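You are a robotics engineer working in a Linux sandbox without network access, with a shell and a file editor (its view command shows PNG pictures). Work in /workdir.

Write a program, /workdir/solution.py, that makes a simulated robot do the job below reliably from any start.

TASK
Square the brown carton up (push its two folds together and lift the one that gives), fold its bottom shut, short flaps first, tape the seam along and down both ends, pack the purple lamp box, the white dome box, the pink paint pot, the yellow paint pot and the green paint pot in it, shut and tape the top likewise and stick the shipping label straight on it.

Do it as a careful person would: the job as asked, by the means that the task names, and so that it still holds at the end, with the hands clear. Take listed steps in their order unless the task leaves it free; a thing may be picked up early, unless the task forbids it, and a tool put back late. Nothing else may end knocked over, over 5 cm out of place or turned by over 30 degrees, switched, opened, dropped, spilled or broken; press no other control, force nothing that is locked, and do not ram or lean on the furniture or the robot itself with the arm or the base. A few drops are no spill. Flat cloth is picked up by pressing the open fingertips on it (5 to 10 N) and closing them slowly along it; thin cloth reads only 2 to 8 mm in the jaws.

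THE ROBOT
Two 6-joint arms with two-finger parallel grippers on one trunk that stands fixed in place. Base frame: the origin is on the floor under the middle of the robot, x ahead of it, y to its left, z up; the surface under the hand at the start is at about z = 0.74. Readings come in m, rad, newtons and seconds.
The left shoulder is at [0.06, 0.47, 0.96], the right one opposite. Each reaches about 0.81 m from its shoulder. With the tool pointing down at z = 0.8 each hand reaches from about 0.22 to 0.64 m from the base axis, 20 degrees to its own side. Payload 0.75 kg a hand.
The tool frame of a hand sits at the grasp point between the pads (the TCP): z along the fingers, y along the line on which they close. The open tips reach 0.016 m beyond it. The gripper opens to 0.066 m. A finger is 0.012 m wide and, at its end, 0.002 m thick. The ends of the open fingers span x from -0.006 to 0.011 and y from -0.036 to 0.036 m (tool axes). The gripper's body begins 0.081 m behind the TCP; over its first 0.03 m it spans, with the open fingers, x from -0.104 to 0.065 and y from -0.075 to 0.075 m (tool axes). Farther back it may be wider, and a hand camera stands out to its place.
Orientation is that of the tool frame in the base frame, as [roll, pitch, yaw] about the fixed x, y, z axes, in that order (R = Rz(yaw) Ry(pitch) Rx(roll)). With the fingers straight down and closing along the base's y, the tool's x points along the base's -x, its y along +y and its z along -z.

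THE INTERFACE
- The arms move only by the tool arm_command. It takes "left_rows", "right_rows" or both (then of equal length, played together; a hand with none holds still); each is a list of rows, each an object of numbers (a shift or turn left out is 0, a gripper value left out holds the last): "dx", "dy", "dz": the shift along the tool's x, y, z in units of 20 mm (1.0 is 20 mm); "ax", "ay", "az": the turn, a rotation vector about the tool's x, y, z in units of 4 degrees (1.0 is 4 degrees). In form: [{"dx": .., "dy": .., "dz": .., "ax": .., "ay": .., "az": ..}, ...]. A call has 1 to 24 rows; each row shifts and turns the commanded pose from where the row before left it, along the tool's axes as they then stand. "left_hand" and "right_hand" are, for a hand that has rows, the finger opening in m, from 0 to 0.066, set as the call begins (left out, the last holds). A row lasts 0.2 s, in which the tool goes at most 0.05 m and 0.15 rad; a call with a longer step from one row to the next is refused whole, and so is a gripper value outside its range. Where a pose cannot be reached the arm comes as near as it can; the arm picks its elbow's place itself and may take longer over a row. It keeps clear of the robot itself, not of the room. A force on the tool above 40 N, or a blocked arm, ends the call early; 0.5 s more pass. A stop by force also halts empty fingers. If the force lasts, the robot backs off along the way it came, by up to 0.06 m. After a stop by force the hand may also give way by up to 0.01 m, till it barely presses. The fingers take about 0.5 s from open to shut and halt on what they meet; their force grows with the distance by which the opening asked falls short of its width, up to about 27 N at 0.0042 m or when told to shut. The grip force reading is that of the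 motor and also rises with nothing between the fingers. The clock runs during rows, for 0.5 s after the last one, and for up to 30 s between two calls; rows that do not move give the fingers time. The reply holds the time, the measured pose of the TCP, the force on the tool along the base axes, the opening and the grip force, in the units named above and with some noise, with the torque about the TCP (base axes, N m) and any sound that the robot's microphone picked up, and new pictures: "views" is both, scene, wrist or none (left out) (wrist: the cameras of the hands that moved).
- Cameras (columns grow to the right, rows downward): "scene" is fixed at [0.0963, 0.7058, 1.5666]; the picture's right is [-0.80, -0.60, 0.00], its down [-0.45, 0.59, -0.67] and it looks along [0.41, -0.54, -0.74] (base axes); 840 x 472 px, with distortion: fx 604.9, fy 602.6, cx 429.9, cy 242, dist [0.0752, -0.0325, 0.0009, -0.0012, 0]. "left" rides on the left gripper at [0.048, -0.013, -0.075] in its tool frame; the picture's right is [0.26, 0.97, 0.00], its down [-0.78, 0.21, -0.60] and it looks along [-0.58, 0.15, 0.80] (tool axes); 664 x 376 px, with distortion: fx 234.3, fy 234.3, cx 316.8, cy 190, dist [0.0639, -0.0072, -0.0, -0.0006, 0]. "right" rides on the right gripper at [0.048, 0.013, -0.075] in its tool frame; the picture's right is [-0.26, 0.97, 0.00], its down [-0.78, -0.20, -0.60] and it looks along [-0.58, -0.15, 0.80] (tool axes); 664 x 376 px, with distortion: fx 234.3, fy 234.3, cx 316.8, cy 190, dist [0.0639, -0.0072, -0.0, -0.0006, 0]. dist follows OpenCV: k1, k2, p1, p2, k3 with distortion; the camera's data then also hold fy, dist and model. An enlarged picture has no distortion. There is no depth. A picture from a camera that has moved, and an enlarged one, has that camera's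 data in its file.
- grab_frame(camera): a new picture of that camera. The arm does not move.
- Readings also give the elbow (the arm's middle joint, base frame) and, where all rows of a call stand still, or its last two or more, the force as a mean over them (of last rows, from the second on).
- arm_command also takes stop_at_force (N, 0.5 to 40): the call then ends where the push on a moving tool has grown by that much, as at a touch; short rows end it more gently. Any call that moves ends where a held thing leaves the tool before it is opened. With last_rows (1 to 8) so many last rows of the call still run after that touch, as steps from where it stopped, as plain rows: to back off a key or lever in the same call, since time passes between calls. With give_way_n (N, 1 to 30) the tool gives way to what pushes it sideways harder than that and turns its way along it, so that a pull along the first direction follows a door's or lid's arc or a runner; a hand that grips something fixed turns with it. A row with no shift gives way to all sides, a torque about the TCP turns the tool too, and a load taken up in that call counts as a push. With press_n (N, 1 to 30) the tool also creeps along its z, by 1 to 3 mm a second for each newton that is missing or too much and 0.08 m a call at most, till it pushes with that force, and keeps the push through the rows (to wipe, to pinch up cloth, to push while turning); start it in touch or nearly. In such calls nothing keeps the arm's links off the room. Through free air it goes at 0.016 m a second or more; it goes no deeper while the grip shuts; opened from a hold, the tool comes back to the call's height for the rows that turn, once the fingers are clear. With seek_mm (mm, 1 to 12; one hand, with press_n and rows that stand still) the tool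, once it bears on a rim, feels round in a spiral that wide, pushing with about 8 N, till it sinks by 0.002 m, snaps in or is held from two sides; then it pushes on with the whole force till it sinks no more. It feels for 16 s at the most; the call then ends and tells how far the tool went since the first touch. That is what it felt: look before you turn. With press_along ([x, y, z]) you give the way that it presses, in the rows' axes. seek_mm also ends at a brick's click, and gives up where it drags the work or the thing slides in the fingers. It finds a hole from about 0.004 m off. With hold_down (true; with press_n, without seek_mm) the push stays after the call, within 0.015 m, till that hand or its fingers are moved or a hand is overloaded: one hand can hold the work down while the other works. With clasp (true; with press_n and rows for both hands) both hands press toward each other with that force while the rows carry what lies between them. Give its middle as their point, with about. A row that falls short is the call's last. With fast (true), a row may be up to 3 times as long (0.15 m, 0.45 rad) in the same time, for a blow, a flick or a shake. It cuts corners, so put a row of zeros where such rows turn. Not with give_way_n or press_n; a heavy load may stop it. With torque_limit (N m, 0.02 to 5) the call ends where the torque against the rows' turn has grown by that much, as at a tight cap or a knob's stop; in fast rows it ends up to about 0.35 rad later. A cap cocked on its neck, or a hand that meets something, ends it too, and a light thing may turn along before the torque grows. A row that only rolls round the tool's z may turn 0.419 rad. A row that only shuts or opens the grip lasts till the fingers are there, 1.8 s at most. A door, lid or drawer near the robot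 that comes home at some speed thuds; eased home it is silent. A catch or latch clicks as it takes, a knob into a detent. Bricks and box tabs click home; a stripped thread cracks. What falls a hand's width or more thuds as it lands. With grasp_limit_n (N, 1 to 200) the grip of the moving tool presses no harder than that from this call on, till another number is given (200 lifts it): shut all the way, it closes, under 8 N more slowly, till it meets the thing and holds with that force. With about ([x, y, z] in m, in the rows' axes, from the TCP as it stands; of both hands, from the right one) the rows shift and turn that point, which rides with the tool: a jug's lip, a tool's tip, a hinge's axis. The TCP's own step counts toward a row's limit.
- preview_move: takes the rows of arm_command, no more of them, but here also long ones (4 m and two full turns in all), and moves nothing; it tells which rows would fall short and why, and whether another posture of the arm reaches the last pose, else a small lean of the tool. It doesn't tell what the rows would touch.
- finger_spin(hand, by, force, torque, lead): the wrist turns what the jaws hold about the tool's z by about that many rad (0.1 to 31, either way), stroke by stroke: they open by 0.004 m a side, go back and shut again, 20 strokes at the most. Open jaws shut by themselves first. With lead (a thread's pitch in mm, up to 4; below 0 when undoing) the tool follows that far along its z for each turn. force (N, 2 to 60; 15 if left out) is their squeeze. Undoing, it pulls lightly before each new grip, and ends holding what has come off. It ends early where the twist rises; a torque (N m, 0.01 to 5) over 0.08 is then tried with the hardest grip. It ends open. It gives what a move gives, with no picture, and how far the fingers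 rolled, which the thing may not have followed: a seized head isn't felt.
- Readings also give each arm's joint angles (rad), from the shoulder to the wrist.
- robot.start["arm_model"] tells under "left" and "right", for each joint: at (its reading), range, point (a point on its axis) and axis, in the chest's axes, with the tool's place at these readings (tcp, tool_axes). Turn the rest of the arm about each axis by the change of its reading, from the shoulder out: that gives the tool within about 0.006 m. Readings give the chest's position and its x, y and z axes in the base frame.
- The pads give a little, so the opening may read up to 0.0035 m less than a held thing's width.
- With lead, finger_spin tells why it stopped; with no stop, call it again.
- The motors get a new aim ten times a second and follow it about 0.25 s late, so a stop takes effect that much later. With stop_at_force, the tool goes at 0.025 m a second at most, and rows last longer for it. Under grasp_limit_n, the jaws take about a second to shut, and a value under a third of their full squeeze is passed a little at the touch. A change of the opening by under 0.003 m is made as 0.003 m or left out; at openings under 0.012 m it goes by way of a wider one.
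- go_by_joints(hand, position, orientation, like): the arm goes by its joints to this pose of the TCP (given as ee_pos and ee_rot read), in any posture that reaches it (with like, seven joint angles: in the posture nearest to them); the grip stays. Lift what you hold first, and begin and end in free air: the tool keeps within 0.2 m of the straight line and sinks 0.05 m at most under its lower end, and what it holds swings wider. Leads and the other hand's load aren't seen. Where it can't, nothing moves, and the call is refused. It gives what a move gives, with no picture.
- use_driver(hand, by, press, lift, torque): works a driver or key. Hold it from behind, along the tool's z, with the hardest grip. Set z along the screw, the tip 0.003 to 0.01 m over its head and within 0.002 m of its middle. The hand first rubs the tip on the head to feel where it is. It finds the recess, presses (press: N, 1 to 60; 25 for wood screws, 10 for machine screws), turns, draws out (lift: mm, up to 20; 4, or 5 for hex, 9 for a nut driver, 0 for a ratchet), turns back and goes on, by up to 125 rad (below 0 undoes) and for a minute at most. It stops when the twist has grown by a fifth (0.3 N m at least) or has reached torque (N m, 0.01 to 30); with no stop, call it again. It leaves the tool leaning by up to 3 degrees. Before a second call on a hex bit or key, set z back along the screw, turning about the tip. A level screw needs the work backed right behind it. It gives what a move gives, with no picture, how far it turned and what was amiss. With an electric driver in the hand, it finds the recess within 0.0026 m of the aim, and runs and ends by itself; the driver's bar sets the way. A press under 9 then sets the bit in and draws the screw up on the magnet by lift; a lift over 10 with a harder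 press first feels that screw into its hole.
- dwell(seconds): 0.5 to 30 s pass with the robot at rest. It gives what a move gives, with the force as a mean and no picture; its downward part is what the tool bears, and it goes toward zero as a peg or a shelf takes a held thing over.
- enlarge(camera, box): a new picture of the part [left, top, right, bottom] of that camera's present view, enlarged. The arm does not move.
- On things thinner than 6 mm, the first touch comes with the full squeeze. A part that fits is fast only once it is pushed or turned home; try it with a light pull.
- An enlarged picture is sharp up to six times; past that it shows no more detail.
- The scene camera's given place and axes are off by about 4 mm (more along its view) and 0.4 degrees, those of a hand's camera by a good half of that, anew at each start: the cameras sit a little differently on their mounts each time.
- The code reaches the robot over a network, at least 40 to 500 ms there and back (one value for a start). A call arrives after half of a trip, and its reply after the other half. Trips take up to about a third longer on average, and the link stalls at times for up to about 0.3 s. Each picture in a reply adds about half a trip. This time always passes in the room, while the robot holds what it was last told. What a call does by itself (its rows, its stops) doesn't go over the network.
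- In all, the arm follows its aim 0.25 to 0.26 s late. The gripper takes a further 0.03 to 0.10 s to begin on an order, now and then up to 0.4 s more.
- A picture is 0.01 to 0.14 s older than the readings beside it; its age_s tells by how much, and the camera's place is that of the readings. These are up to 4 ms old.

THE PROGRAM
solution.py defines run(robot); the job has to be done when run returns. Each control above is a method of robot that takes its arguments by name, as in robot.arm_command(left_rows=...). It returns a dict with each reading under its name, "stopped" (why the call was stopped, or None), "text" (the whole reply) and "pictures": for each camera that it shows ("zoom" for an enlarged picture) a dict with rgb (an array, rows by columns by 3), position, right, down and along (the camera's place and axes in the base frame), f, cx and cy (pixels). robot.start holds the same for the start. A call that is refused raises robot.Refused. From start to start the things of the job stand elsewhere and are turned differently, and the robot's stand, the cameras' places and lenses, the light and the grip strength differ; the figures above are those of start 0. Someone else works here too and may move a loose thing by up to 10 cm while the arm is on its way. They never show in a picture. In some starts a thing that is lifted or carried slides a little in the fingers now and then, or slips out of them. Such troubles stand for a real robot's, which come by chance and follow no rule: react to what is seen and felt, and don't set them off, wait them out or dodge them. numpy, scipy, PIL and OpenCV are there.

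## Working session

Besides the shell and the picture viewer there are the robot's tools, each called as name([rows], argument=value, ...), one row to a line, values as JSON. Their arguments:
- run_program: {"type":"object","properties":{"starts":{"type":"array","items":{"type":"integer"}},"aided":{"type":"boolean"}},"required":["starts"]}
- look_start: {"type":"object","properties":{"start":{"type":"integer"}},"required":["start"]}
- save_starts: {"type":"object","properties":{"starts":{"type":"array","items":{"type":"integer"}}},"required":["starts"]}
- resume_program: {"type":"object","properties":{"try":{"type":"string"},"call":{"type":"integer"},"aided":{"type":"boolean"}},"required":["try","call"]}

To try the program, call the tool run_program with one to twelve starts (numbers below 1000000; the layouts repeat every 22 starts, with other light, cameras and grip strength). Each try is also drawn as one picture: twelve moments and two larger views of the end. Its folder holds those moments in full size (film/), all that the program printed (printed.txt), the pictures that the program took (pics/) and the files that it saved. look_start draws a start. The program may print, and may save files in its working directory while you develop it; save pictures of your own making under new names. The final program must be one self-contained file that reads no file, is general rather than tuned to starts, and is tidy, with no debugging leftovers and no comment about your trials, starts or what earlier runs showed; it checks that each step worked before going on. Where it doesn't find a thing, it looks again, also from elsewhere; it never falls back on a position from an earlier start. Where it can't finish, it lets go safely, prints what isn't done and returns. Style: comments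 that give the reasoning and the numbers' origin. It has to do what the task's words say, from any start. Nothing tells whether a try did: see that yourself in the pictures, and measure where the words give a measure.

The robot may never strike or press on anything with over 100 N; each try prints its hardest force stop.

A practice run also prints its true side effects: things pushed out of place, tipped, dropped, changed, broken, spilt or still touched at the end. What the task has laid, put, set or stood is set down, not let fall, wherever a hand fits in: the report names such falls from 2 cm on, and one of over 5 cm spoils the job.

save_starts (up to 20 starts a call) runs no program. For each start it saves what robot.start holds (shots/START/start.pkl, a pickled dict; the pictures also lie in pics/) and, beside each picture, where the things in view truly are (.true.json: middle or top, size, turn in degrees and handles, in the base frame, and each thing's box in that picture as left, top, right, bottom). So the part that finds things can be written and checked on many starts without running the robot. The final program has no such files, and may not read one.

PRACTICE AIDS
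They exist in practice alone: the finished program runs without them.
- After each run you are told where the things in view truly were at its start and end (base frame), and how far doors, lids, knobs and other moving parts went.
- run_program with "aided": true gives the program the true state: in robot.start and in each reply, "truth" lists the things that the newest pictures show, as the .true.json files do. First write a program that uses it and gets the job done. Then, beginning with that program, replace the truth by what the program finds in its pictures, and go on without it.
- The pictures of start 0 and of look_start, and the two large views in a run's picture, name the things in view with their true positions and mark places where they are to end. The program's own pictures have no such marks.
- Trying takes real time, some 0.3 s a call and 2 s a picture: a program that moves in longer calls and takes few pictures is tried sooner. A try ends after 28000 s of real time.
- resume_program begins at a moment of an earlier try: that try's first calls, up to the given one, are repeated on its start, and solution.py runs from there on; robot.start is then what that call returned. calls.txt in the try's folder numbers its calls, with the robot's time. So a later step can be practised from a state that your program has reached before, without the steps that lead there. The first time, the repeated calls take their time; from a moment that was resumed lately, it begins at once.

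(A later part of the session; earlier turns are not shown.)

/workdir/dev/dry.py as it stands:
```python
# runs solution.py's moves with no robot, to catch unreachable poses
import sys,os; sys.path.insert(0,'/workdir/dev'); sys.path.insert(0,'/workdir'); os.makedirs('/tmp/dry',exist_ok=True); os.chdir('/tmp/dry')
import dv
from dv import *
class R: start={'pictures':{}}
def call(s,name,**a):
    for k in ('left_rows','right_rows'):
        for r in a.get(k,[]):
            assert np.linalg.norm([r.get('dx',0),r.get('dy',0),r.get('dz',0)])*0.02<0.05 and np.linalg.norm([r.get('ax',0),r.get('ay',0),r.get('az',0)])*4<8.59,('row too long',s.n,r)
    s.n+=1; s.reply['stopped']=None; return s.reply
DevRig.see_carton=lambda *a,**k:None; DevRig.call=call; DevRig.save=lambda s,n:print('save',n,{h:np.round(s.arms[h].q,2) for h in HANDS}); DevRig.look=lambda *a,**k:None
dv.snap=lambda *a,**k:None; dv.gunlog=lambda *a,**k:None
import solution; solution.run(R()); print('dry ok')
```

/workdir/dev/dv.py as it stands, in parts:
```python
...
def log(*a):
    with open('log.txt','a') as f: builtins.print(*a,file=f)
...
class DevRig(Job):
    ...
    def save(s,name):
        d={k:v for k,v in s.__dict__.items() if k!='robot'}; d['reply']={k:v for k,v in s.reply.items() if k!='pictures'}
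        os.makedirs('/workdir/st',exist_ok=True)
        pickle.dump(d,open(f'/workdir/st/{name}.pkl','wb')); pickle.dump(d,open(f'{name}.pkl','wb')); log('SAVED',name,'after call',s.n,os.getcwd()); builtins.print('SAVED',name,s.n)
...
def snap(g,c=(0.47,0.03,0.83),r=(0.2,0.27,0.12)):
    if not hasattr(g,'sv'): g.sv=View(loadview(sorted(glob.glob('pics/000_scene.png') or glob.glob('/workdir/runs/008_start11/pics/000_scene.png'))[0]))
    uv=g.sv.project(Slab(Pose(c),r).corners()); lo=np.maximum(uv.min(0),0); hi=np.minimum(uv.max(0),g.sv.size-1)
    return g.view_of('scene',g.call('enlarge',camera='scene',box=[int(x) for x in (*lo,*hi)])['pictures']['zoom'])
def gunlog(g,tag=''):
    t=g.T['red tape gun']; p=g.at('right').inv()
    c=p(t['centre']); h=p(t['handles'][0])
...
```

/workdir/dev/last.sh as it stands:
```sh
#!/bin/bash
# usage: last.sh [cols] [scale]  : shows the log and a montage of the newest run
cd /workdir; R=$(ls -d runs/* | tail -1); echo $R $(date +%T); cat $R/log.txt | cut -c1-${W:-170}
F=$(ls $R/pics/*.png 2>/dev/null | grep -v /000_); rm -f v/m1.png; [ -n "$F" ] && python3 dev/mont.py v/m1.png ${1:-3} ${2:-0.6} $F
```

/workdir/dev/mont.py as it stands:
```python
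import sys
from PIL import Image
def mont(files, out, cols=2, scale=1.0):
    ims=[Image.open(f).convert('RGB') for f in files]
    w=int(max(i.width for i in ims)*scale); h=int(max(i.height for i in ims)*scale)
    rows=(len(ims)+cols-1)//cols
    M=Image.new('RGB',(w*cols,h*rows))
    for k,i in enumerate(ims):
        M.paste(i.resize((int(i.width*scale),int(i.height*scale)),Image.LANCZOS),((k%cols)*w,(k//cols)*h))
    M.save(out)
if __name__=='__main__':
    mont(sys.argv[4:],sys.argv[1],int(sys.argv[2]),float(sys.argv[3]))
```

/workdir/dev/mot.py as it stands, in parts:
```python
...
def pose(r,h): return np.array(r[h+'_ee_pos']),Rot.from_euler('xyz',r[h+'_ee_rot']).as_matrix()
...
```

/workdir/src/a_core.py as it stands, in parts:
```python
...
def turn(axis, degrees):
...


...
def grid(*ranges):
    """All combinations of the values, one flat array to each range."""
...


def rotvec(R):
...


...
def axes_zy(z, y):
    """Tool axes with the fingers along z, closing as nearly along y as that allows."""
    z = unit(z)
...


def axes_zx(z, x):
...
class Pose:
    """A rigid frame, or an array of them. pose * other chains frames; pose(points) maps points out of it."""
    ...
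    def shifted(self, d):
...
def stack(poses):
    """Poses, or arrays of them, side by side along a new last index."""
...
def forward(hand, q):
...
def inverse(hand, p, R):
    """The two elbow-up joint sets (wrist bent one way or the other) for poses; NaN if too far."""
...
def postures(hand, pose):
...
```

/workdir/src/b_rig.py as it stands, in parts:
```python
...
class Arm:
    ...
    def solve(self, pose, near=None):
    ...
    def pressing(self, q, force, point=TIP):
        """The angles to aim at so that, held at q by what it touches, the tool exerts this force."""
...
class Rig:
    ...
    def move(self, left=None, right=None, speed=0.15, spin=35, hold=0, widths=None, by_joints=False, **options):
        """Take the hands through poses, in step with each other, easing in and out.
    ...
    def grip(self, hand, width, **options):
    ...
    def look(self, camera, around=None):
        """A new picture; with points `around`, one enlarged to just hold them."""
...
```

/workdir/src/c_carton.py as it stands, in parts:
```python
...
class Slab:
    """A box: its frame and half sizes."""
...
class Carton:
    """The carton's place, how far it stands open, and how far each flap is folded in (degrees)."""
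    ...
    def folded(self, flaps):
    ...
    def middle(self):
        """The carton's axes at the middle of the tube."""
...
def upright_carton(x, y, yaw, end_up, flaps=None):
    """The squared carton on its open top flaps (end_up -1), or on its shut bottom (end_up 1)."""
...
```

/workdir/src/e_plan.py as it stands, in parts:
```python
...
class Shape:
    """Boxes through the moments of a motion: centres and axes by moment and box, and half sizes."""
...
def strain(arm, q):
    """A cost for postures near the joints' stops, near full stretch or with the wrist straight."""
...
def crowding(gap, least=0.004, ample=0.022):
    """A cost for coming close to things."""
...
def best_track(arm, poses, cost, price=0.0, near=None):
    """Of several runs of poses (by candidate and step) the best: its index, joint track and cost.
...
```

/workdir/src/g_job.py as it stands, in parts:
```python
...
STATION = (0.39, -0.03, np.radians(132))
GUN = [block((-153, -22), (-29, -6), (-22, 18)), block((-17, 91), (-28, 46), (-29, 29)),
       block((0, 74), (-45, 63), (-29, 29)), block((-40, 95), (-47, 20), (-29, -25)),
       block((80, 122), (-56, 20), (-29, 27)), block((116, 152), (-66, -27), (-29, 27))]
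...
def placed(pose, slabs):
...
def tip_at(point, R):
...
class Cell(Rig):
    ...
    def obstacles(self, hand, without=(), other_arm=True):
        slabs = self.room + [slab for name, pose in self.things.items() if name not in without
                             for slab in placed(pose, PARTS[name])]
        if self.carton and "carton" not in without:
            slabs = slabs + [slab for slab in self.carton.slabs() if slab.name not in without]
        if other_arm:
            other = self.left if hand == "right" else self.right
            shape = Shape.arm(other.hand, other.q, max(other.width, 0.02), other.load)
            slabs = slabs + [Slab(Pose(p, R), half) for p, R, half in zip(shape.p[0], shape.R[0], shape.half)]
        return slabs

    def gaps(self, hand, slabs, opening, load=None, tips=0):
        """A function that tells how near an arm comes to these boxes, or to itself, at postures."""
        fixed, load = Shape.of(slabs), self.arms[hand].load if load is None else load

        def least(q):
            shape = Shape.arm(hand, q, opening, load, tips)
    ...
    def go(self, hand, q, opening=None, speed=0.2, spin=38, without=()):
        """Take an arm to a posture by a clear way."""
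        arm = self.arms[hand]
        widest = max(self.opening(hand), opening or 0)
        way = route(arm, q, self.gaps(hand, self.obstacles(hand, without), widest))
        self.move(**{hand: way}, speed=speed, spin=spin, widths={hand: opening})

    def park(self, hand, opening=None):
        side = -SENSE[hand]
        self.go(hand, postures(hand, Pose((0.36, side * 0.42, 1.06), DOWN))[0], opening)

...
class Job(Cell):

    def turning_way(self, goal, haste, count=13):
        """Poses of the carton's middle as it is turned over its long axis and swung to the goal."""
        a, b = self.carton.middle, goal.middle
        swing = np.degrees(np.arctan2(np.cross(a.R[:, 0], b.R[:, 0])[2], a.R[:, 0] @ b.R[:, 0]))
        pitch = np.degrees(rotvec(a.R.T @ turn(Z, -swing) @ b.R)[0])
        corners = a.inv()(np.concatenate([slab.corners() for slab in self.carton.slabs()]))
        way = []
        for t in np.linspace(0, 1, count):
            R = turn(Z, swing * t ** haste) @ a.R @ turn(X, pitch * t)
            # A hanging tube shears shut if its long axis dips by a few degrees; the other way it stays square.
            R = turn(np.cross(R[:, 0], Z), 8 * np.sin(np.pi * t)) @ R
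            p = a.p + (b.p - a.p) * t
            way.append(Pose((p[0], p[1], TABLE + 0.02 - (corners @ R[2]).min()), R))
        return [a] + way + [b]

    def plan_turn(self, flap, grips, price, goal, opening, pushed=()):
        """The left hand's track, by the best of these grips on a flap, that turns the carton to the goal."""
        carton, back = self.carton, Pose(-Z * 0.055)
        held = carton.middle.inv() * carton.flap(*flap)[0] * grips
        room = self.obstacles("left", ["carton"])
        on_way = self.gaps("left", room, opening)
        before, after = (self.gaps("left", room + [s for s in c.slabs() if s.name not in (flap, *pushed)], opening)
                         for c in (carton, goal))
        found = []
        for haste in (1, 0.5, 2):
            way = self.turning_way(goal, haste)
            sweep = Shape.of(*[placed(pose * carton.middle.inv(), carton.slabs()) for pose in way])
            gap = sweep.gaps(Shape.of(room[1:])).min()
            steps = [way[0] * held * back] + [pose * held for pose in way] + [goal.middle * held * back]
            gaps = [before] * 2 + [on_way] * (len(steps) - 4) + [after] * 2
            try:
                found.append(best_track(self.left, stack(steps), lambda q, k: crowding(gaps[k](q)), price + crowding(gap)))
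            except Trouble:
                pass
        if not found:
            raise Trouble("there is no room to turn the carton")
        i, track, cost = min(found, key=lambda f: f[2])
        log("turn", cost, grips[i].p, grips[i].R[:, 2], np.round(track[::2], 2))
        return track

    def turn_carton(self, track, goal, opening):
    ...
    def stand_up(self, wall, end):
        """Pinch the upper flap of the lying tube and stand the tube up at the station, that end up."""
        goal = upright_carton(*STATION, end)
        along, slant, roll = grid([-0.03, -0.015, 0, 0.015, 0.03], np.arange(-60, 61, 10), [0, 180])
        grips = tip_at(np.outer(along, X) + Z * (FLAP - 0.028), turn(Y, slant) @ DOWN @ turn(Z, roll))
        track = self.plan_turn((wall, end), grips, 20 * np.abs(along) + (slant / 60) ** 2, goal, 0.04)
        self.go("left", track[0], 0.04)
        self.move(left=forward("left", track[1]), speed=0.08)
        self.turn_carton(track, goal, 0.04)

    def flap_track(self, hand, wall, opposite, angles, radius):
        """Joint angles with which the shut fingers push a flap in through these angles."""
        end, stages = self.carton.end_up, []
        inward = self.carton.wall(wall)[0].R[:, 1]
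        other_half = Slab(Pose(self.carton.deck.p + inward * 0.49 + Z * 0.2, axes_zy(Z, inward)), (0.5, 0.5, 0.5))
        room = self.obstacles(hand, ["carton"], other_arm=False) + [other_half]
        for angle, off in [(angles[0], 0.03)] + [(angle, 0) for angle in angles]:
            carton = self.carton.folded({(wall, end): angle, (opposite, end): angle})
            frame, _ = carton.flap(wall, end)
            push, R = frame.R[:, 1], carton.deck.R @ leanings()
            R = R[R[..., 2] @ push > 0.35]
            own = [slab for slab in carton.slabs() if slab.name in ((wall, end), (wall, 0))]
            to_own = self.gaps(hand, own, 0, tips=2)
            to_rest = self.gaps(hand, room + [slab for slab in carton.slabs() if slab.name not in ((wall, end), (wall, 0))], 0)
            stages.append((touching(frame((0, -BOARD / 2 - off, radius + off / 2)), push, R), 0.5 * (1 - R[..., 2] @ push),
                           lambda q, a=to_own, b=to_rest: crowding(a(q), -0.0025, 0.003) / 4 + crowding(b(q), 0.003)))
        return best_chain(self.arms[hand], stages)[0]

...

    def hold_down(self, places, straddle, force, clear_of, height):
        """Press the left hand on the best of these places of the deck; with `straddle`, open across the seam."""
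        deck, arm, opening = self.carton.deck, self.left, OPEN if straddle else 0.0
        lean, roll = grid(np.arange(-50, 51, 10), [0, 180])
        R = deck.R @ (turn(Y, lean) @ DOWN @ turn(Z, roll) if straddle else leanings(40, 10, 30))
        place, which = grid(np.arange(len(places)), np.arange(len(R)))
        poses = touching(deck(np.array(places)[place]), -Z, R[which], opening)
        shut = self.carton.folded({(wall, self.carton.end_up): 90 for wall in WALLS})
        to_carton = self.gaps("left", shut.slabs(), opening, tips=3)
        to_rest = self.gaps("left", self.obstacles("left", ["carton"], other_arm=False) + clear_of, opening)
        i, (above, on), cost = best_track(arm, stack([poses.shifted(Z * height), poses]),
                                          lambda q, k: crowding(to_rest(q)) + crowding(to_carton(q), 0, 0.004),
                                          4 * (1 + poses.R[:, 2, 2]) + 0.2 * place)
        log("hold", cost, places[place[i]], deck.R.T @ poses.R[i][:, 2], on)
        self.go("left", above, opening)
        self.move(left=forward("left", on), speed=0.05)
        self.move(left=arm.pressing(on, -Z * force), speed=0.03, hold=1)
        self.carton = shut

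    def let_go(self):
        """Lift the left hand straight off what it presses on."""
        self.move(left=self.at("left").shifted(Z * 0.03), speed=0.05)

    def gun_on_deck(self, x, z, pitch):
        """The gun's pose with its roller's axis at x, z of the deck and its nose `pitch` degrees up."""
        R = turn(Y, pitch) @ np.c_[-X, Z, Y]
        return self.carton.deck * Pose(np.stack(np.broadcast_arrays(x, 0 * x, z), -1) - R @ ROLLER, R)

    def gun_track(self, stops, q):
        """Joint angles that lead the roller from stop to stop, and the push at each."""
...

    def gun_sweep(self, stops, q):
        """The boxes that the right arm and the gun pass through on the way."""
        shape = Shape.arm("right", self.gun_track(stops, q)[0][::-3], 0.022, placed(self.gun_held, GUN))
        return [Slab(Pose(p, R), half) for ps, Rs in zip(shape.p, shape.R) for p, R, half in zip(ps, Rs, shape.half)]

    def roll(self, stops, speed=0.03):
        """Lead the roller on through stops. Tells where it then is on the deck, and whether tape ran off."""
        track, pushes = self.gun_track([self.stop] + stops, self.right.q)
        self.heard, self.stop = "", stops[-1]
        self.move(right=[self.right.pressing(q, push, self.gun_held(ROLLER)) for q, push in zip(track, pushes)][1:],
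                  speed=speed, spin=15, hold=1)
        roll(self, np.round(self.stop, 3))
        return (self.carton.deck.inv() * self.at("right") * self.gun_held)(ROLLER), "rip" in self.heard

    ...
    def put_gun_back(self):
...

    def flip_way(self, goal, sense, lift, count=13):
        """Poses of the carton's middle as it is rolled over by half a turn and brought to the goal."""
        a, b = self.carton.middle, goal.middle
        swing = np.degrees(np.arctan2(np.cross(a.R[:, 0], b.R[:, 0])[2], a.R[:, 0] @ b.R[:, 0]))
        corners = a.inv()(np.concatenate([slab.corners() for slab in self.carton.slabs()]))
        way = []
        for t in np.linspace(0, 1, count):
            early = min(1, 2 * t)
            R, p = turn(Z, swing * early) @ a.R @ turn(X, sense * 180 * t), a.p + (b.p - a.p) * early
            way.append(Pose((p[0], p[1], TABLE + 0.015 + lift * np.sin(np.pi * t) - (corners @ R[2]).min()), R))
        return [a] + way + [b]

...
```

```bash
cd /workdir
python3 - <<'E'
s=open('src/g_job.py').read()
a=s.index('    def flip_way(')
s=s[:a]+'''    def lay_down(self):
        """Pinch a long flap of the upturned carton by its side edge and lay the carton on its side."""
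        carton = self.carton
        wall = max(("front", "back"), key=lambda name: carton.wall(name)[0].R[0, 1])
        beside = max(("left", "right"), key=lambda name: carton.wall(name)[0].p[1])
        flap, half = carton.flap(wall, 1)
        side = np.sign(flap.inv()(carton.wall(beside)[0].p)[0])
        depth, radius, slant, roll = grid([0.02, 0.026], [0.055, 0.065], np.arange(20, 61, 5), [0, 180])
        grips = tip_at(np.c_[side * (half - depth), 0 * depth, radius], turn(Y, -side * (90 - slant)) @ turn(Z, roll))
        found = []
        for x, yaw in zip(*grid([0.44, 0.48], [0, 15, 30])):
            R = turn(Z, yaw) @ axes_zy(-X, -Z) @ flap.R.T @ carton.pose.R
            goal = Carton(Pose((x, 0, TABLE + WIDE / 2 + BOARD), R) * carton.middle.inv() * carton.pose, carton.opened, carton.flaps)
            goal.pose = Pose((x, 0, TABLE + WIDE / 2 + BOARD), R) * carton.middle.inv() * carton.pose
            try:
                found.append((*self.plan_turn((wall, 1), grips, slant / 60 - 40 * depth, goal, 0.026, [(beside, 1)]), goal))
                log(x, yaw)
            except Trouble:
                pass
        track, _, goal = min(found, key=lambda f: f[1])
        passing = self.sweep("left", track[:2], 0.026)
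        self.go("left", track[0], 0.026)
        self.hold_down("right", [(x, 0, 0) for x in (0, -0.03, -0.06)], False, 20, passing, 0.04)
        self.move(left=forward("left", track[1]), speed=0.04)
        self.note("in")
        snap(self, (0.27, 0.0, 0.80), (0.06, 0.06, 0.06))
        self.grip("left", 0.0)
        self.let_go("right")
        self.park("right")
        self.turn_carton(track, goal, 0.026)
        return wall
'''
s=s.replace('''            goal = Carton(Pose((x, 0, TABLE + WIDE / 2 + BOARD), R) * carton.middle.inv() * carton.pose, carton.opened, carton.flaps)
            goal.pose = Pose((x, 0, TABLE + WIDE / 2 + BOARD), R) * carton.middle.inv() * carton.pose
''','''            goal = Carton(Pose((x, 0, TABLE + WIDE / 2 + BOARD), R) * carton.middle.inv() * carton.pose, carton.opened, carton.flaps)
''')
a=s.index('    def hold_down('); b=s.index('    def gun_on_deck(')
h=s[a:b].replace('def hold_down(self, places','def hold_down(self, hand, places').replace('self.left, OPEN','self.arms[hand], OPEN').replace('self.gaps("left"','self.gaps(hand').replace('self.obstacles("left"','self.obstacles(hand').replace('self.go("left"','self.go(hand')
h=h.replace('self.move(left=forward("left", on), speed=0.05)','self.move(**{hand: forward(hand, on)}, speed=0.05)').replace('self.move(left=arm.pressing(on, -Z * force), speed','self.move(**{hand: arm.pressing(on, -Z * force)}, speed')
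h=h.replace('def let_go(self):','def let_go(self, hand):').replace('self.move(left=self.at("left").shifted(Z * 0.03), speed=0.05)','self.move(**{hand: self.at(hand).shifted(Z * 0.03)}, speed=0.05)').replace('the left hand','a hand')
s=s[:a]+h+s[b:]
a=s.index('    def gun_sweep('); b=s.index('    def roll(')
s=s[:a]+'''    def gun_sweep(self, stops, q):
        return self.sweep("right", self.gun_track(stops, q)[0][::-3], 0.022, placed(self.gun_held, GUN))

'''+s[b:]
s=s.replace('''        if other_arm:
            other = self.left if hand == "right" else self.right
            shape = Shape.arm(other.hand, other.q, max(other.width, 0.02), other.load)
            slabs = slabs + [Slab(Pose(p, R), half) for p, R, half in zip(shape.p[0], shape.R[0], shape.half)]
        return slabs
''','''        if other_arm:
            other = self.left if hand == "right" else self.right
            slabs = slabs + self.sweep(other.hand, other.q, max(other.width, 0.02), other.load)
        return slabs

    @staticmethod
    def sweep(hand, q, opening, load=()):
        """The boxes that an arm fills at these postures."""
        shape = Shape.arm(hand, q, opening, load)
        return [Slab(Pose(p, R), half) for ps, Rs in zip(shape.p, shape.R) for p, R, half in zip(ps, Rs, shape.half)]
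''')
s=s.replace('''np.round(track[::2], 2))
        return track
''','''np.round(track[[1, 8, -2]], 2))
        return track, cost
''').replace("track = self.plan_turn((wall, end), grips, 20 * np.abs(along) + (slant / 60) ** 2, goal, 0.04)","track, _ = self.plan_turn((wall, end), grips, 20 * np.abs(along) + (slant / 60) ** 2, goal, 0.04)")
open('src/g_job.py','w').write(s)
E
cat > solution.py <<'E'
import sys; sys.path.insert(0,'/workdir/dev')
from dv import *
def run(robot):
    g=DevRig(robot,'/workdir/runs/057_start11/cut.pkl'); arm=g.right
    g.gun_posture=vec(0.2577,0.6107,1.7426,-0.0895,0.5866,-2.8318); g.gun_home=forward('right',g.gun_posture)*g.gun_held
    g.move(right=arm.aim.shifted(Z*0.09),speed=0.08)
    g.let_go('left'); g.park('left')
    g.put_gun_back(); gunlog(g); g.park('right'); g.see_carton()
    g.go('left',g.left.solve(Pose((0.27,0.16,0.97),axes_zx((0.35,-0.4,-0.85),(0,-1,0)))),0.03); g.look('left'); g.park('left'); g.save('taped')
    wall=g.lay_down(); g.note('lying'); g.look('scene'); g.see_carton(); g.save('lying')
E
rm /tmp/dry/log.txt; time python3 dev/dry.py; grep -A3 -E '^(hold|turn)' /tmp/dry/log.txt | cut -c1-150
```

```text
save taped {'left': array([ 0.17, -0.18,  1.77,  0.  ,  1.55,  0.17]), 'right': array([ 0.17, -0.18,  1.77,  0.  ,  1.55,  0.17])}Traceback (most recent call last):
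  File "/workdir/dev/dry.py", line 13, in <module>
    import solution; solution.run(R()); print('dry ok')
                     ~~~~~~~~~~~~^^^^^
  File "/workdir/solution.py", line 10, in run
    wall=g.lay_down(); g.note('lying'); g.look('scene'); g.see_carton(); g.save('lying')
  File "/workdir/src/g_job.py", line 311, in lay_down
    track, _, goal = min(found, key=lambda f: f[1])
                     ~~~^^^^^^^^^^^^^^^^^^^^^^^^^^^
ValueError: min() iterable argument is empty

real	0m2.440s
user	0m2.272s
sys	0m0.268s
grep: /tmp/dry/log.txt: No such file or directory
```

```bash
cd /workdir; cat > /tmp/a.py <<'E'
import sys; sys.path.insert(0,'/workdir/dev')
from dv import *
os.chdir('/tmp/dry'); open('log.txt','w')
class R: start={}
g=DevRig(R(),'/workdir/runs/057_start11/cut.pkl'); g.right.load=[]; g.things['gun']=g.gun_home
g.right.q=vec(0.17,-0.18,1.77,0,1.55,0.17)
carton=g.carton; wall='front'; print(carton.wall('front')[0].R[:,1],carton.flaps)
flap,half=carton.flap(wall,1); side=np.sign(flap.inv()(carton.wall('left')[0].p)[0])
room=g.obstacles('left',['carton']); a=g.gaps('left',room,0.026); b=g.gaps('left',[s for s in carton.slabs() if s.name not in((wall,1),('left',1))],0.026)
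for yaw,x in((0,0.46),(30,0.46)):
  Rr=turn(Z,yaw)@axes_zy(-X,-Z)@flap.R.T@carton.pose.R; goal=Carton(Pose((x,0,TABLE+0.089),Rr)*carton.middle.inv()*carton.pose,carton.opened,carton.flaps)
  way=g.turning_way(goal,1)
  for roll in(0,180):
    for slant in(20,30,40):
        G=flap*tip_at(vec(side*(half-0.022),0,0.065),turn(Y,-side*(90-slant))@turn(Z,roll)); held=carton.middle.inv()*G
        P=stack([w*held for w in way]); q=inverse('left',P.p,P.R)
        print(yaw,roll,slant,'car',(b(q[0,:1])*1000).round(),'room',(a(q[0,::2])*1000).round(),strain(g.left,q).max(1).round(1),q[0,[0,7,14]].round(1)[:,3:].ravel())
E
python3 /tmp/a.py
```

```text
[ 0.7307  0.6826 -0.0023] {('front', -1): 90, ('front', 1): 2.0, ('left', -1): 90, ('left', 1): 0.0, ('back', -1): 90, ('back', 1): 0.0, ('right', -1): 90, ('right', 1): -0.0}
0 0 20 car [22.] room [-59. -39.  16.  40.  40.  40.  40.  40.] [inf 0.2] [-2.5  1.   2.9  2.3  0.6 -1.8  1.6  1.5 -1. ]
0 0 30 car [7.] room [-44. -26.  33.  40.  40.  40.  40.  40.] [inf 0.8] [-2.4  0.7  2.8  1.8  0.6 -1.3  1.5  1.6 -0.9]
0 0 40 car [-18.] room [-35.  -8.  40.  40.  40.  40.  40.  40.] [inf inf] [-2.1  0.5  2.5  1.4  0.7 -1.   1.4  1.7 -0.8]
0 180 20 car [28.] room [-78. -84. -27.  26.  40.  40.  40.  40.] [inf inf] [-2.5  1.  -0.2  2.3  0.7  1.3  1.6  1.5  2.2]
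0 180 30 car [14.] room [-84. -64.  -2.  40.  40.  40.  40.  40.] [inf inf] [-2.4  0.8 -0.3  1.8  0.6  1.8  1.5  1.6  2.3]
0 180 40 car [-2.] room [-85. -37.  24.  40.  40.  40.  40.  40.] [ 1. inf] [-2.2  0.5 -0.6  1.4  0.7  2.1  1.4  1.7  2.3]
30 0 20 car [22.] room [-59. -43.  12.  40.  40.  40.  40.  40.] [inf  0.] [-2.5  1.   2.9  3.1  0.5 -2.3  2.5  1.2 -1.3]
30 0 30 car [7.] room [-44. -26.  28.  40.  40.  40.  40.  40.] [inf 0.4] [-2.4  0.7  2.8  2.4  0.3 -1.7  2.2  1.3 -1.2]
30 0 40 car [-18.] room [-35.  -9.  40.  40.  40.  40.  40.  40.] [inf inf] [-2.1  0.5  2.5  1.6  0.4 -0.9  2.   1.3 -1.1]
30 180 20 car [28.] room [-78. -90. -27.  26.  40.  40.  40.  40.] [inf inf] [-2.5  1.  -0.2 -3.1  0.5  0.8  2.5  1.2  1.8]
30 180 30 car [14.] room [-84. -64.  -2.  40.  40.  40.  40.  40.] [inf inf] [-2.4  0.8 -0.3  2.5  0.3  1.4  2.3  1.3  1.9]
30 180 40 car [-2.] room [-85. -37.  24.  40.  40.  40.  40.  40.] [1.5 1.8] [-2.2  0.5 -0.6  1.7  0.4  2.2  2.   1.3  2. ]
```

```bash
cd /workdir; python3 - <<'E'
s=open('src/g_job.py').read()
a=s.index('    def turning_way('); b=s.index('    def flap_track(')
s=s[:a]+'''    @staticmethod
    def turning_way(carton, goal, haste, count=13):
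        """Poses of the carton's middle as it is turned over its long axis and swung to the goal."""
        a, b = carton.middle, goal.middle
        swing = np.degrees(np.arctan2(np.cross(a.R[:, 0], b.R[:, 0])[2], a.R[:, 0] @ b.R[:, 0]))
        pitch = np.degrees(rotvec(a.R.T @ turn(Z, -swing) @ b.R)[0])
        corners = a.inv()(np.concatenate([slab.corners() for slab in carton.slabs()]))
        # An open tube shears shut if its long axis dips by a few degrees; the other way it stays square.
        raised = 8 if carton.flaps["front", -1] < 45 else 0
        way = []
        for t in np.linspace(0, 1, count):
            R = turn(Z, swing * t ** haste) @ a.R @ turn(X, pitch * t)
            R = turn(np.cross(R[:, 0], Z), raised * np.sin(np.pi * t)) @ R
            p = a.p + (b.p - a.p) * t
            way.append(Pose((p[0], p[1], TABLE + 0.02 - (corners @ R[2]).min()), R))
        return [a] + way + [b]

    def plan_turn(self, hand, carton, flap, grips, price, goal, opening, pushed=()):
        """The cost and a hand's track, by the best of these grips on a flap, to turn the carton to the goal."""
        back, held = Pose(-Z * 0.055), carton.middle.inv() * carton.flap(*flap)[0] * grips
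        room = self.obstacles(hand, ["carton"], other_arm=False)
        on_way = self.gaps(hand, room, opening)
        before, after = (self.gaps(hand, room + [s for s in c.slabs() if s.name not in (flap, *pushed)], opening)
                         for c in (carton, goal))
        found = [(np.inf, None)]
        for haste in (1, 0.5, 2):
            way = self.turning_way(carton, goal, haste)
            sweep = Shape.of(*[placed(pose * carton.middle.inv(), carton.slabs()) for pose in way])
            gap = sweep.gaps(Shape.of(room[1:])).min()
            steps = [way[0] * held * back] + [pose * held for pose in way] + [goal.middle * held * back]
            gaps = [before] * 2 + [on_way] * (len(steps) - 4) + [after] * 2
            try:
                i, track, cost = best_track(self.arms[hand], stack(steps), lambda q, k: crowding(gaps[k](q)), price + crowding(gap))
                found.append((cost, track))
                log("  turn", hand, flap, round(cost, 2), haste, grips[i].p, grips[i].R[:, 2])
            except Trouble:
                pass
        return min(found, key=lambda f: f[0])

    def turn_carton(self, hand, track, goal, opening):
        arm, poses = self.arms[hand], [forward(hand, q) for q in track]
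        self.note("pinched")
        arm.weight = (1.5, poses[1].inv()(self.carton.middle.p))
        self.move(**{hand: poses[2:-2]}, speed=0.1, spin=25)
        self.note("turned")
        arm.weight = (0.0, TIP)
        self.move(**{hand: poses[-2].shifted(-0.001 * Z)}, speed=0.04)
        self.note("down")
        self.grip(hand, opening)
        self.move(**{hand: poses[-1]}, speed=0.1)
        self.carton = goal

    def plan_stand(self, carton, end):
        """The best way to pinch the lying carton's upper flap and stand it at the station, that end up."""
        wall = max(("front", "back"), key=lambda name: carton.wall(name)[0].p[2])
        goal = upright_carton(*STATION, end)
        along, slant, roll = grid([-0.03, -0.015, 0, 0.015, 0.03], np.arange(-60, 61, 10), [0, 180])
        grips = tip_at(np.outer(along, X) + Z * (FLAP - 0.028), turn(Y, slant) @ DOWN @ turn(Z, roll))
        price = 20 * np.abs(along) + (slant / 60) ** 2
        return min([(*self.plan_turn(hand, carton, (wall, end), grips, price, goal, 0.04), hand, goal) for hand in HANDS],
                   key=lambda f: f[0])

    def stand_up(self, end):
        cost, track, hand, goal = self.plan_stand(self.carton, end)
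        self.go(hand, track[0], 0.04)
        self.move(**{hand: forward(hand, track[1])}, speed=0.08)
        self.grip(hand, 0.0)
        self.turn_carton(hand, track, goal, 0.04)

'''+s[b:]
a=s.index('    def lay_down(')
s=s[:a]+'''    def plan_lay(self):
        """The best way to pinch a long flap of the upturned carton by its side edge and lay the carton on its side."""
        carton, found = self.carton, []
        depth, radius, slant, roll = grid([0.018, 0.024], [0.04, 0.048, 0.056], np.arange(15, 36, 4), [0, 180])
        for hand in HANDS:
            beside = max(("left", "right"), key=lambda name: -SENSE[hand] * carton.wall(name)[0].p[1])
            for wall in ("front", "back"):
                flap, half = carton.folded({(wall, 1): 0}).flap(wall, 1)
                side = np.sign(flap.inv()(carton.wall(beside)[0].p)[0])
                grips = tip_at(np.c_[side * (half - depth), 0 * depth, radius], turn(Y, -side * (90 - slant)) @ turn(Z, roll))
                lying = axes_zy(flap.R[:, 1] * [-1, -1, 0], -Z) @ flap.R.T @ carton.pose.R
                for x, swing in zip(*grid([0.42, 0.47], [-40, -20, 0, 20, 40])):
                    middle = Pose((x, -0.01, TABLE + WIDE / 2 + BOARD), turn(Z, swing) @ lying)
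                    goal = Carton(middle * carton.middle.inv() * carton.pose, carton.opened, carton.flaps)
                    cost, track = self.plan_turn(hand, carton, (wall, 1), grips, 3 - 40 * depth - 30 * radius, goal, 0.026, [(beside, 1)])
                    if track is not None:
                        found.append((cost + self.plan_stand(goal, 1)[0], track, hand, goal))
                        log("lay", hand, wall, x, swing, round(cost, 2), round(found[-1][0], 2))
        return min(found, key=lambda f: f[0])

    def lay_down(self):
        cost, track, hand, goal = self.plan_lay()
        other = HANDS[hand == "left"]
        self.go(hand, track[0], 0.026)
        self.hold_down(other, [(x, 0, 0) for x in (0, -0.03, 0.03)], False, 20, self.sweep(hand, track[:2], 0.026), 0.04)
        self.move(**{hand: forward(hand, track[1])}, speed=0.04)
        self.note("in")
        snap(self, forward(hand, track[1]).p, (0.06, 0.06, 0.06))
        self.grip(hand, 0.0)
        self.let_go(other)
        self.park(other)
        self.turn_carton(hand, track, goal, 0.026)
'''
open('src/g_job.py','w').write(s)
E
rm -f /tmp/dry/log.txt; time python3 dev/dry.py; grep -E '^(hold|lay)' /tmp/dry/log.txt | cut -c1-150; grep -E '^  turn' /tmp/dry/log.txt | sort -k5 -n | awk '!s[$2$3]++' | cut -c1-150
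```

```text
save taped {'left': array([ 0.17, -0.18,  1.77,  0.  ,  1.55,  0.17]), 'right': array([ 0.17, -0.18,  1.77,  0.  ,  1.55,  0.17])}
lay left back 0.42 -40 2.42 inf
lay left back 0.42 -20 2.42 inf
lay left back 0.42 0 2.42 3.48
lay left back 0.42 20 3.22 3.48
lay left back 0.42 40 7.76 8.01
lay left back 0.47 -40 2.42 inf
lay left back 0.47 -20 2.42 inf
lay left back 0.47 0 2.42 5.05
lay left back 0.47 20 2.43 2.74
lay left back 0.47 40 3.78 4.04
lay right front 0.42 -40 2.98 12.95
lay right front 0.42 -20 3.49 inf
lay right front 0.47 -40 2.98 4.64
lay right front 0.47 -20 6.26 8.34
hold 0.18212293720425488 (0, 0, 0) [ 0.1728 -0.1728 -0.9697] [ 0.8751  0.575   1.1307  0.1597  1.2458 -2.5307]
  turn left ('back', 1) 0.25 0.5 [-0.0041  0.      0.0731] [ 0.5    0.    -0.866]
  turn left ('front', 1) 1.66 0.5 [ 0.0068 -0.      0.0721] [-0.6428  0.     -0.766 ]
  turn right ('front', 1) 2.98 0.5 [-0.1112 -0.      0.0447] [0.891 0.    0.454]Traceback (most recent call last):
  File "/workdir/dev/dry.py", line 13, in <module>
    import solution; solution.run(R()); print('dry ok')
                     ~~~~~~~~~~~~^^^^^
  File "/workdir/solution.py", line 10, in run
    wall=g.lay_down(); g.note('lying'); g.look('scene'); g.see_carton(); g.save('lying')
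  File "/workdir/src/g_job.py", line 327, in lay_down
    self.let_go(other)
    ~~~~~~~~~~~^^^^^^^
  File "/workdir/src/g_job.py", line 240, in let_go
    self.move(**{hand: self.at(hand).shifted(Z * 0.03)}, speed=0.05)
    ~~~~~~~~~^^^^^^^^^^^^^^^^^^^^^^^^^^^^^^^^^^^^^^^^^^^^^^^^^^^^^^^
  File "/workdir/src/b_rig.py", line 152, in move
    fine = {hand: self.trace(hand, way + way[-1:] * (legs - len(way)), by_joints) for hand, way in ways.items()}
                  ~~~~~~~~~~^^^^^^^^^^^^^^^^^^^^^^^^^^^^^^^^^^^^^^^^^^^^^^^^^^^^^
  File "/workdir/src/b_rig.py", line 183, in trace
    raise Trouble(f"the {hand} wrist would have to flip on its way")
dv.Trouble: the right wrist would have to flip on its way

real	0m12.011s
user	0m11.032s
sys	0m1.184s
```

```bash
cd /workdir; python3 - <<'E'
s=open('dev/dry.py').read()
s=s.replace("s.n+=1; s.reply['stopped']=None;","""for h in HANDS: s.reply[h+'_joint angles']=np.insert(s.arms[h].q-s.arms[h].offset,2,0); s.reply[h+'_width']=s.arms[h].width
    s.n+=1; s.reply['stopped']=None;""")
s=s.replace("os.chdir('/tmp/dry')","os.chdir('/tmp/dry'); open('log.txt','w')")
open('dev/dry.py','w').write(s)
E
python3 dev/dry.py
```

```text
save taped {'left': array([ 0.17, -0.18,  1.77,  0.  ,  1.55,  0.17]), 'right': array([ 0.17, -0.18,  1.77,  0.  ,  1.55,  0.17])}
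save lying {'left': array([ 1.28,  0.58,  2.05,  1.32, -1.43, -2.06]), 'right': array([ 0.17, -0.18,  1.77,  0.  ,  1.55,  0.17])}
dry ok
```

resume_program(try="057_start11", call=122, aided=true)

```text
start 11: the program ran to its end; ended at 507 s after 32 calls; force stops 0; side effects: parcel left top is still touched; picture: runs/058_start11/film.png
truly, at the start (base frame, m): brown carton middle [0.48, 0.085, 0.742], turned -90.0 degrees; purple lamp box middle [0.445, -0.481, 0.756], turned 147.0 degrees; brown carton inside top [0.435, 0.085, 0.828], turned -90.0 degrees; white dome box middle [0.313, -0.424, 0.76], turned 169.0 degrees; pink paint pot middle [0.404, 0.252, 0.76], turned 4.0 degrees; yellow paint pot middle [0.43, 0.347, 0.76], turned -136.0 degrees; green paint pot middle [0.457, 0.494, 0.76], turned -67.0 degrees; shipping label middle [0.555, 0.34, 0.815], turned -90.0 degrees; brown carton back bottom flap middle [0.386, -0.085, 0.752], turned to 0.0 degrees (shut 90.0, open 0.0); brown carton left bottom flap middle [0.39, 0.12, 0.749], turned to 0.0 degrees (shut 90.0, open 0.0); label feeder middle [0.581, 0.34, 0.777], turned -90.0 degrees; brown carton right bottom flap middle [0.39, -0.12, 0.745], turned to -0.0 degrees (shut 90.0, open 0.0); brown carton left wall middle [0.48, 0.12, 0.749], turned to 2.0 degrees (shut 90.0, open 0.0); brown carton front bottom flap middle [0.386, 0.085, 0.742], turned to 0.0 degrees (shut 90.0, open 0.0); brown carton back wall middle [0.48, -0.085, 0.752], turned to 178.0 degrees (shut 90.0, open 0.0); brown carton right wall middle [0.48, -0.12, 0.745], turned to 2.0 degrees (shut 90.0, open 0.0)
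truly, at the end (base frame, m): brown carton middle [0.493, 0.014, 0.744], turned 1.0 degrees; purple lamp box middle [0.445, -0.481, 0.756], turned 147.0 degrees; white dome box middle [0.313, -0.424, 0.76], turned 169.0 degrees; pink paint pot middle [0.404, 0.252, 0.76], turned 4.0 degrees; yellow paint pot middle [0.43, 0.347, 0.76], turned -136.0 degrees; green paint pot middle [0.457, 0.494, 0.76], turned -67.0 degrees; shipping label middle [0.555, 0.34, 0.815], turned -90.0 degrees; brown carton left top flap middle [0.373, 0.106, 0.827], turned to 0.7 degrees (shut 90.0, open 0.0); brown carton back top flap middle [0.497, 0.114, 0.915], turned to -1.3 degrees (shut 90.0, open 0.0); brown carton left wall middle [0.374, 0.016, 0.83], turned to 87.9 degrees (shut 90.0, open 0.0); brown carton back wall middle [0.498, 0.02, 0.917], turned to 92.1 degrees (shut 90.0, open 0.0); brown carton left bottom flap middle [0.417, -0.03, 0.83], turned to 89.9 degrees (shut 90.0, open 0.0); brown carton back bottom flap middle [0.499, -0.032, 0.876], turned to 90.1 degrees (shut 90.0, open 0.0); brown carton front top flap middle [0.492, 0.108, 0.742], turned to 1.8 degrees (shut 90.0, open 0.0); brown carton front bottom flap middle [0.493, -0.035, 0.788], turned to 90.2 degrees (shut 90.0, open 0.0); brown carton right bottom flap middle [0.575, -0.029, 0.834], turned to 89.9 degrees (shut 90.0, open 0.0)
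truly, parts that move: brown carton back bottom flap turns from 90 (shut) to 0 (open) degrees: 0 at the start, 0 to 90.3 on the way, 90.1 at the end; brown carton left bottom flap turns from 90 (shut) to 0 (open) degrees: 0 at the start, 0 to 90 on the way, 89.9 at the end; brown carton right bottom flap turns from 90 (shut) to 0 (open) degrees: -0 at the start, -0 to 90.2 on the way, 89.9 at the end; brown carton left wall turns from 90 (shut) to 0 (open) degrees: 2 at the start, 2 to 87.9 on the way, 87.9 at the end; brown carton front bottom flap turns from 90 (shut) to 0 (open) degrees: 0 at the start, 0 to 90.2 on the way, 90.2 at the end; brown carton back wall turns from 90 (shut) to 0 (open) degrees: 178 at the start, 92.1 to 178 on the way, 92.1 at the end; brown carton right wall turns from 90 (shut) to 0 (open) degrees: 2 at the start, 2 to 87.9 on the way, 87.9 at the end; brown carton right top flap turns from 90 (shut) to 0 (open) degrees: -0 at the start, -0 to -0 on the way, -0 at the end
SAVED taped 138
SAVED lying 154
```

```bash
cd /workdir; W=200 dev/last.sh 3 0.7 | sed 's/ q=.*//' | grep -v -E '^ \[|^  turn|^lay'
```

```text
runs/058_start11 09:08:18
   GUN  n=133/133 c=[0.56, -0.338, 0.769] yaw=1.0 tilt=0 in tool: c=[ 43. -22.  73.] h=[-48.  -3.  54.] w=0.0497 ff=0.0 F=[ 4.2  1.  -2.7] T=[0.01, -0.15, 0.02] []
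   truth carton [ 0.3912 -0.0206  0.8762] x [-0.689  0.725 -0.001] z [-0.    -0.002 -1.   ] 87.9
SAVED taped after call 138 /workdir/runs/058_start11
hold 0.20030123433598065 (0, 0, 0) [ 0.1728 -0.1728 -0.9697] [ 0.8829  0.5844  1.1145  0.1582  1.2517 -2.5307]
[in] n=144 t=484.7
   l p=[0.374 0.123 0.773] e=[-5  5 -7] a=[ 1.3  0.7 -0.3] F=[-5  6  1] w=0.0259 eq=[ 0.1  0.3  0.9  0.   0.2 -0.4]
   r p=[ 0.385 -0.029  0.943] e=[ 1  0 24] a=[ 2.1 -1.1 -0.4] F=[ 0 -2 19] w=0.0 eq=[-0.2 -2.5  0.1  0.5  0.1  0.2]
   CARTON  n=144: c=[0.325, -0.079, 0.876] yaw=-47.0 tilt=90 Bb=90 Fb=90 Lb=90 Rb=90 Bt=-0 Lt=16 Bw=92 Lw=88 Rw=88
[pinched] n=149 t=495.9
   l p=[0.379 0.12  0.775] e=[-1  3 -5] a=[ 1.1  0.2 -0.4] F=[-1  1  0] w=0.0024 eq=[-0.3  0.4  0.1 -0.4  0.4 -0.6]
   r p=[ 0.357 -0.421  1.06 ] e=[-3 -1  0] a=[ 0.1  0.8 -0.3] F=[6 1 1] w=0.0 eq=[-0.2 -0.   0.1  0.2  0.7  0.1]
   CARTON  n=149: c=[0.329, -0.082, 0.877] yaw=-46.0 tilt=90 Bb=90 Fb=90 Lb=90 Bt=-1 Ft=1 Lt=12 Rt=-0 Bw=92 Lw=88
[turned] n=150 t=501.2
   l p=[0.415 0.126 0.935] e=[-1  2 -1] a=[-0.2  0.2  0.1] F=[-1  4  1] w=0.0024 eq=[ 0.1 -0.1  0.4  0.1 -0.   0.4]
   r p=[ 0.356 -0.422  1.059] e=[-4 -2 -1] a=[ 0.1  1.  -0.5] F=[3 1 1] w=0.0 eq=[-0.4 -0.1  0.3  0.2  0.8  0.1]
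   CARTON  n=150: c=[0.468, -0.013, 0.759] yaw=-27.0 tilt=1 Bb=90 Fb=90 Lb=90 Rb=90 Bt=-1 Ft=1 Lt=12 Rt=-0 Bw=92 Lw=88
[down] n=151 t=502.8
   l p=[0.415 0.124 0.916] e=[-1  1  1] a=[ 0.3 -0.1  0. ] F=[-1  4  3] w=0.0024 eq=[ 0.1 -0.2  0.2  0.  -0.1 -0.3]
   r p=[ 0.356 -0.422  1.059] e=[-4 -2 -1] a=[ 0.1  1.1 -0.5] F=[3 1 0] w=0.0 eq=[-0.4 -0.1  0.3  0.2  0.9  0.1]
   CARTON  n=151: c=[0.47, -0.016, 0.742] yaw=-27.0 tilt=0 Bb=90 Fb=90 Lb=90 Rb=90 Bt=-1 Ft=1 Lt=11 Rt=-0 Bw=92 Lw=88
[lying] n=153 t=506.4
   l p=[0.362 0.124 0.924] e=[1 1 8] a=[-0.9 -0.6  0.3] F=[ 2 -3  1] w=0.0259 eq=[-0.2 -1.   0.  -0.  -0.4  0. ]
   r p=[ 0.355 -0.422  1.059] e=[-5 -2 -1] a=[ 0.1  1.1 -0.5] F=[3 1 0] w=0.0 eq=[-0.4 -0.3  0.4  0.2  0.9  0.1]
   CARTON  n=153: c=[0.493, 0.014, 0.743] yaw=0.0 tilt=2 Bb=90 Fb=90 Lb=90 Rb=90 Bt=-1 Ft=2 Lt=1 Rt=-0 Bw=92 Lw=88
   truth carton [0.4956 0.0172 0.8303] x [-1.    -0.008 -0.002] z [-0.008  0.999 -0.032] 87.9
SAVED lying after call 154 /workdir/runs/058_start11
```

View /workdir/v/m1.png

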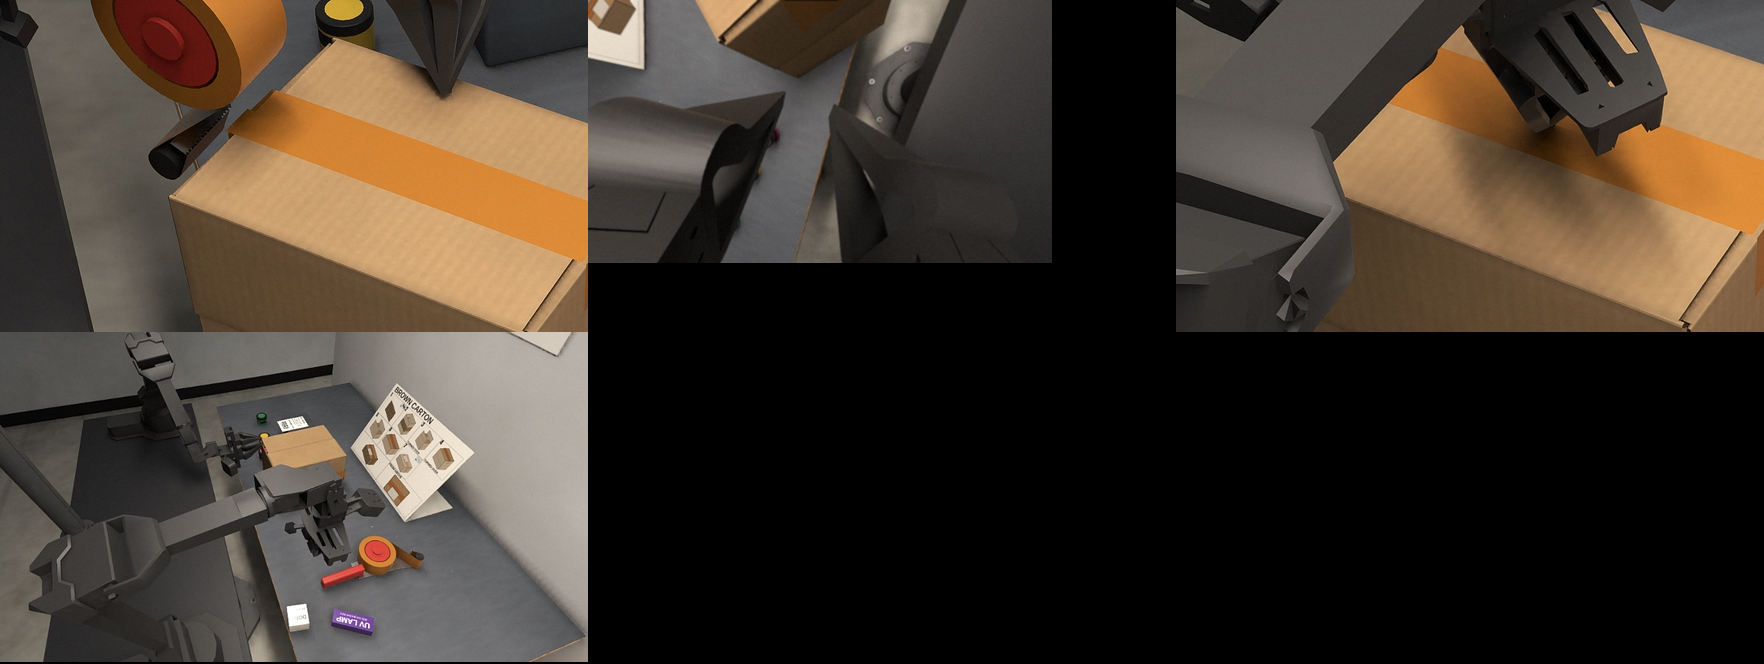

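```bash
cd /workdir
cat > /tmp/a.py <<'E'
import sys; sys.path.insert(0,'/workdir/dev')
from dv import *
os.chdir('/tmp/dry'); open('log.txt','w')
class R: start={}
g=DevRig(R(),'/workdir/runs/058_start11/lying.pkl')
for sp in (-30,-48):
  C=upright_carton(*STATION,1,{('front',1):sp,('back',1):sp}); D=C.deck; floor=D*Pose(-Z*0.098)
  for hand in HANDS:
    gaps=g.gaps(hand,C.slabs(),0.054)
    for x,y in ((0,0),(0.025,0.03),(-0.025,0.03),(0.025,-0.03),(-0.025,-0.03),(0,0.054),(0,-0.054)):
        row=[]
        for yaw in range(0,180,15):
            lean,roll=grid(np.arange(-30,31,5),[0,180])
            P=floor*tip_at(vec(x,y,0.025),turn(Z,yaw+roll)@turn(Y,lean)@DOWN)
            q=inverse(hand,P.p,P.R).reshape(-1,6); ok=strain(g.arms[hand],q)<1.5
            row.append(int(gaps(q[ok]).max()*1000) if ok.any() else -99)
        print(sp,hand,x,y,row)
E
python3 /tmp/a.py
```

```text
-30 left 0 0 [13, 10, 12, 12, 9, -99, -99, 8, 9, 15, 12, 10]
-30 left 0.025 0.03 [-10, -12, -9, -4, 6, 2, 17, 5, 6, 2, -4, -6]
-30 left -0.025 0.03 [-14, -20, -27, -36, -99, -99, -99, -99, 17, 14, 4, -4]
-30 left 0.025 -0.03 [-10, -6, -4, 2, 6, 5, 17, 1, 6, -4, -9, -12]
-30 left -0.025 -0.03 [-12, -4, 4, 13, -99, -99, -99, -99, -24, -18, -22, -17]
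-30 left 0 0.054 [-33, -38, -38, -39, -99, -99, -99, 17, 3, -7, -17, -25]
-30 left 0 -0.054 [-32, -25, -17, -7, 3, 13, -99, -17, -23, -27, -33, -35]
-30 right 0 0 [13, 10, 12, 15, 9, 8, 12, 8, 9, 15, 12, 10]
-30 right 0.025 0.03 [-10, -4, 4, 10, 17, 2, 6, 1, 6, 2, -4, -6]
-30 right -0.025 0.03 [-10, -6, -4, 2, 6, 5, 4, 1, 17, 6, 1, -4]
-30 right 0.025 -0.03 [-10, -6, -4, 2, 6, 5, 17, 16, 17, 14, 4, -4]
-30 right -0.025 -0.03 [-10, -4, 4, 14, 17, 16, 18, 5, 6, 2, -4, -6]
-30 right 0 0.054 [-31, -25, -17, -7, 3, 9, 13, -1, -4, -11, -17, -25]
-30 right 0 -0.054 [-99, -99, -17, -7, 3, 17, 21, 17, 3, -7, -17, -25]
-48 left 0 0 [13, 10, 14, 12, 9, -99, -99, 8, 9, 15, 14, 10]
-48 left 0.025 0.03 [-4, -9, -9, -4, 8, 20, 18, 10, 7, 2, -4, -6]
-48 left -0.025 0.03 [-8, -14, -22, -28, -99, -99, -99, -99, 17, 14, 4, -3]
-48 left 0.025 -0.03 [-4, -6, -4, 2, 7, 10, 17, 11, 8, -4, -9, -9]
-48 left -0.025 -0.03 [-5, -3, 4, 13, -99, -99, -99, -99, -23, -18, -16, -12]
-48 left 0 0.054 [-21, -25, -25, -32, -99, -99, -99, 17, 3, -7, -16, -21]
-48 left 0 -0.054 [-20, -20, -16, -7, 3, 13, -99, -19, -20, -23, -22, -22]
-48 right 0 0 [13, 10, 14, 16, 15, 15, 19, 15, 15, 16, 14, 10]
-48 right 0.025 0.03 [-4, -3, 4, 10, 17, 20, 18, 10, 6, 2, -4, -6]
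-48 right -0.025 0.03 [-4, -6, -4, 2, 7, 10, 12, 10, 17, 6, 1, -3]
-48 right 0.025 -0.03 [-4, -6, -4, 2, 7, 10, 17, 21, 17, 14, 4, -3]
-48 right -0.025 -0.03 [-4, -3, 4, 14, 17, 21, 18, 10, 7, 2, -4, -6]
-48 right 0 0.054 [-18, -19, -16, -7, 3, 12, 22, 2, -4, -10, -16, -19]
-48 right 0 -0.054 [-99, -99, -16, -7, 3, 17, 22, 17, 3, -7, -16, -21]
```

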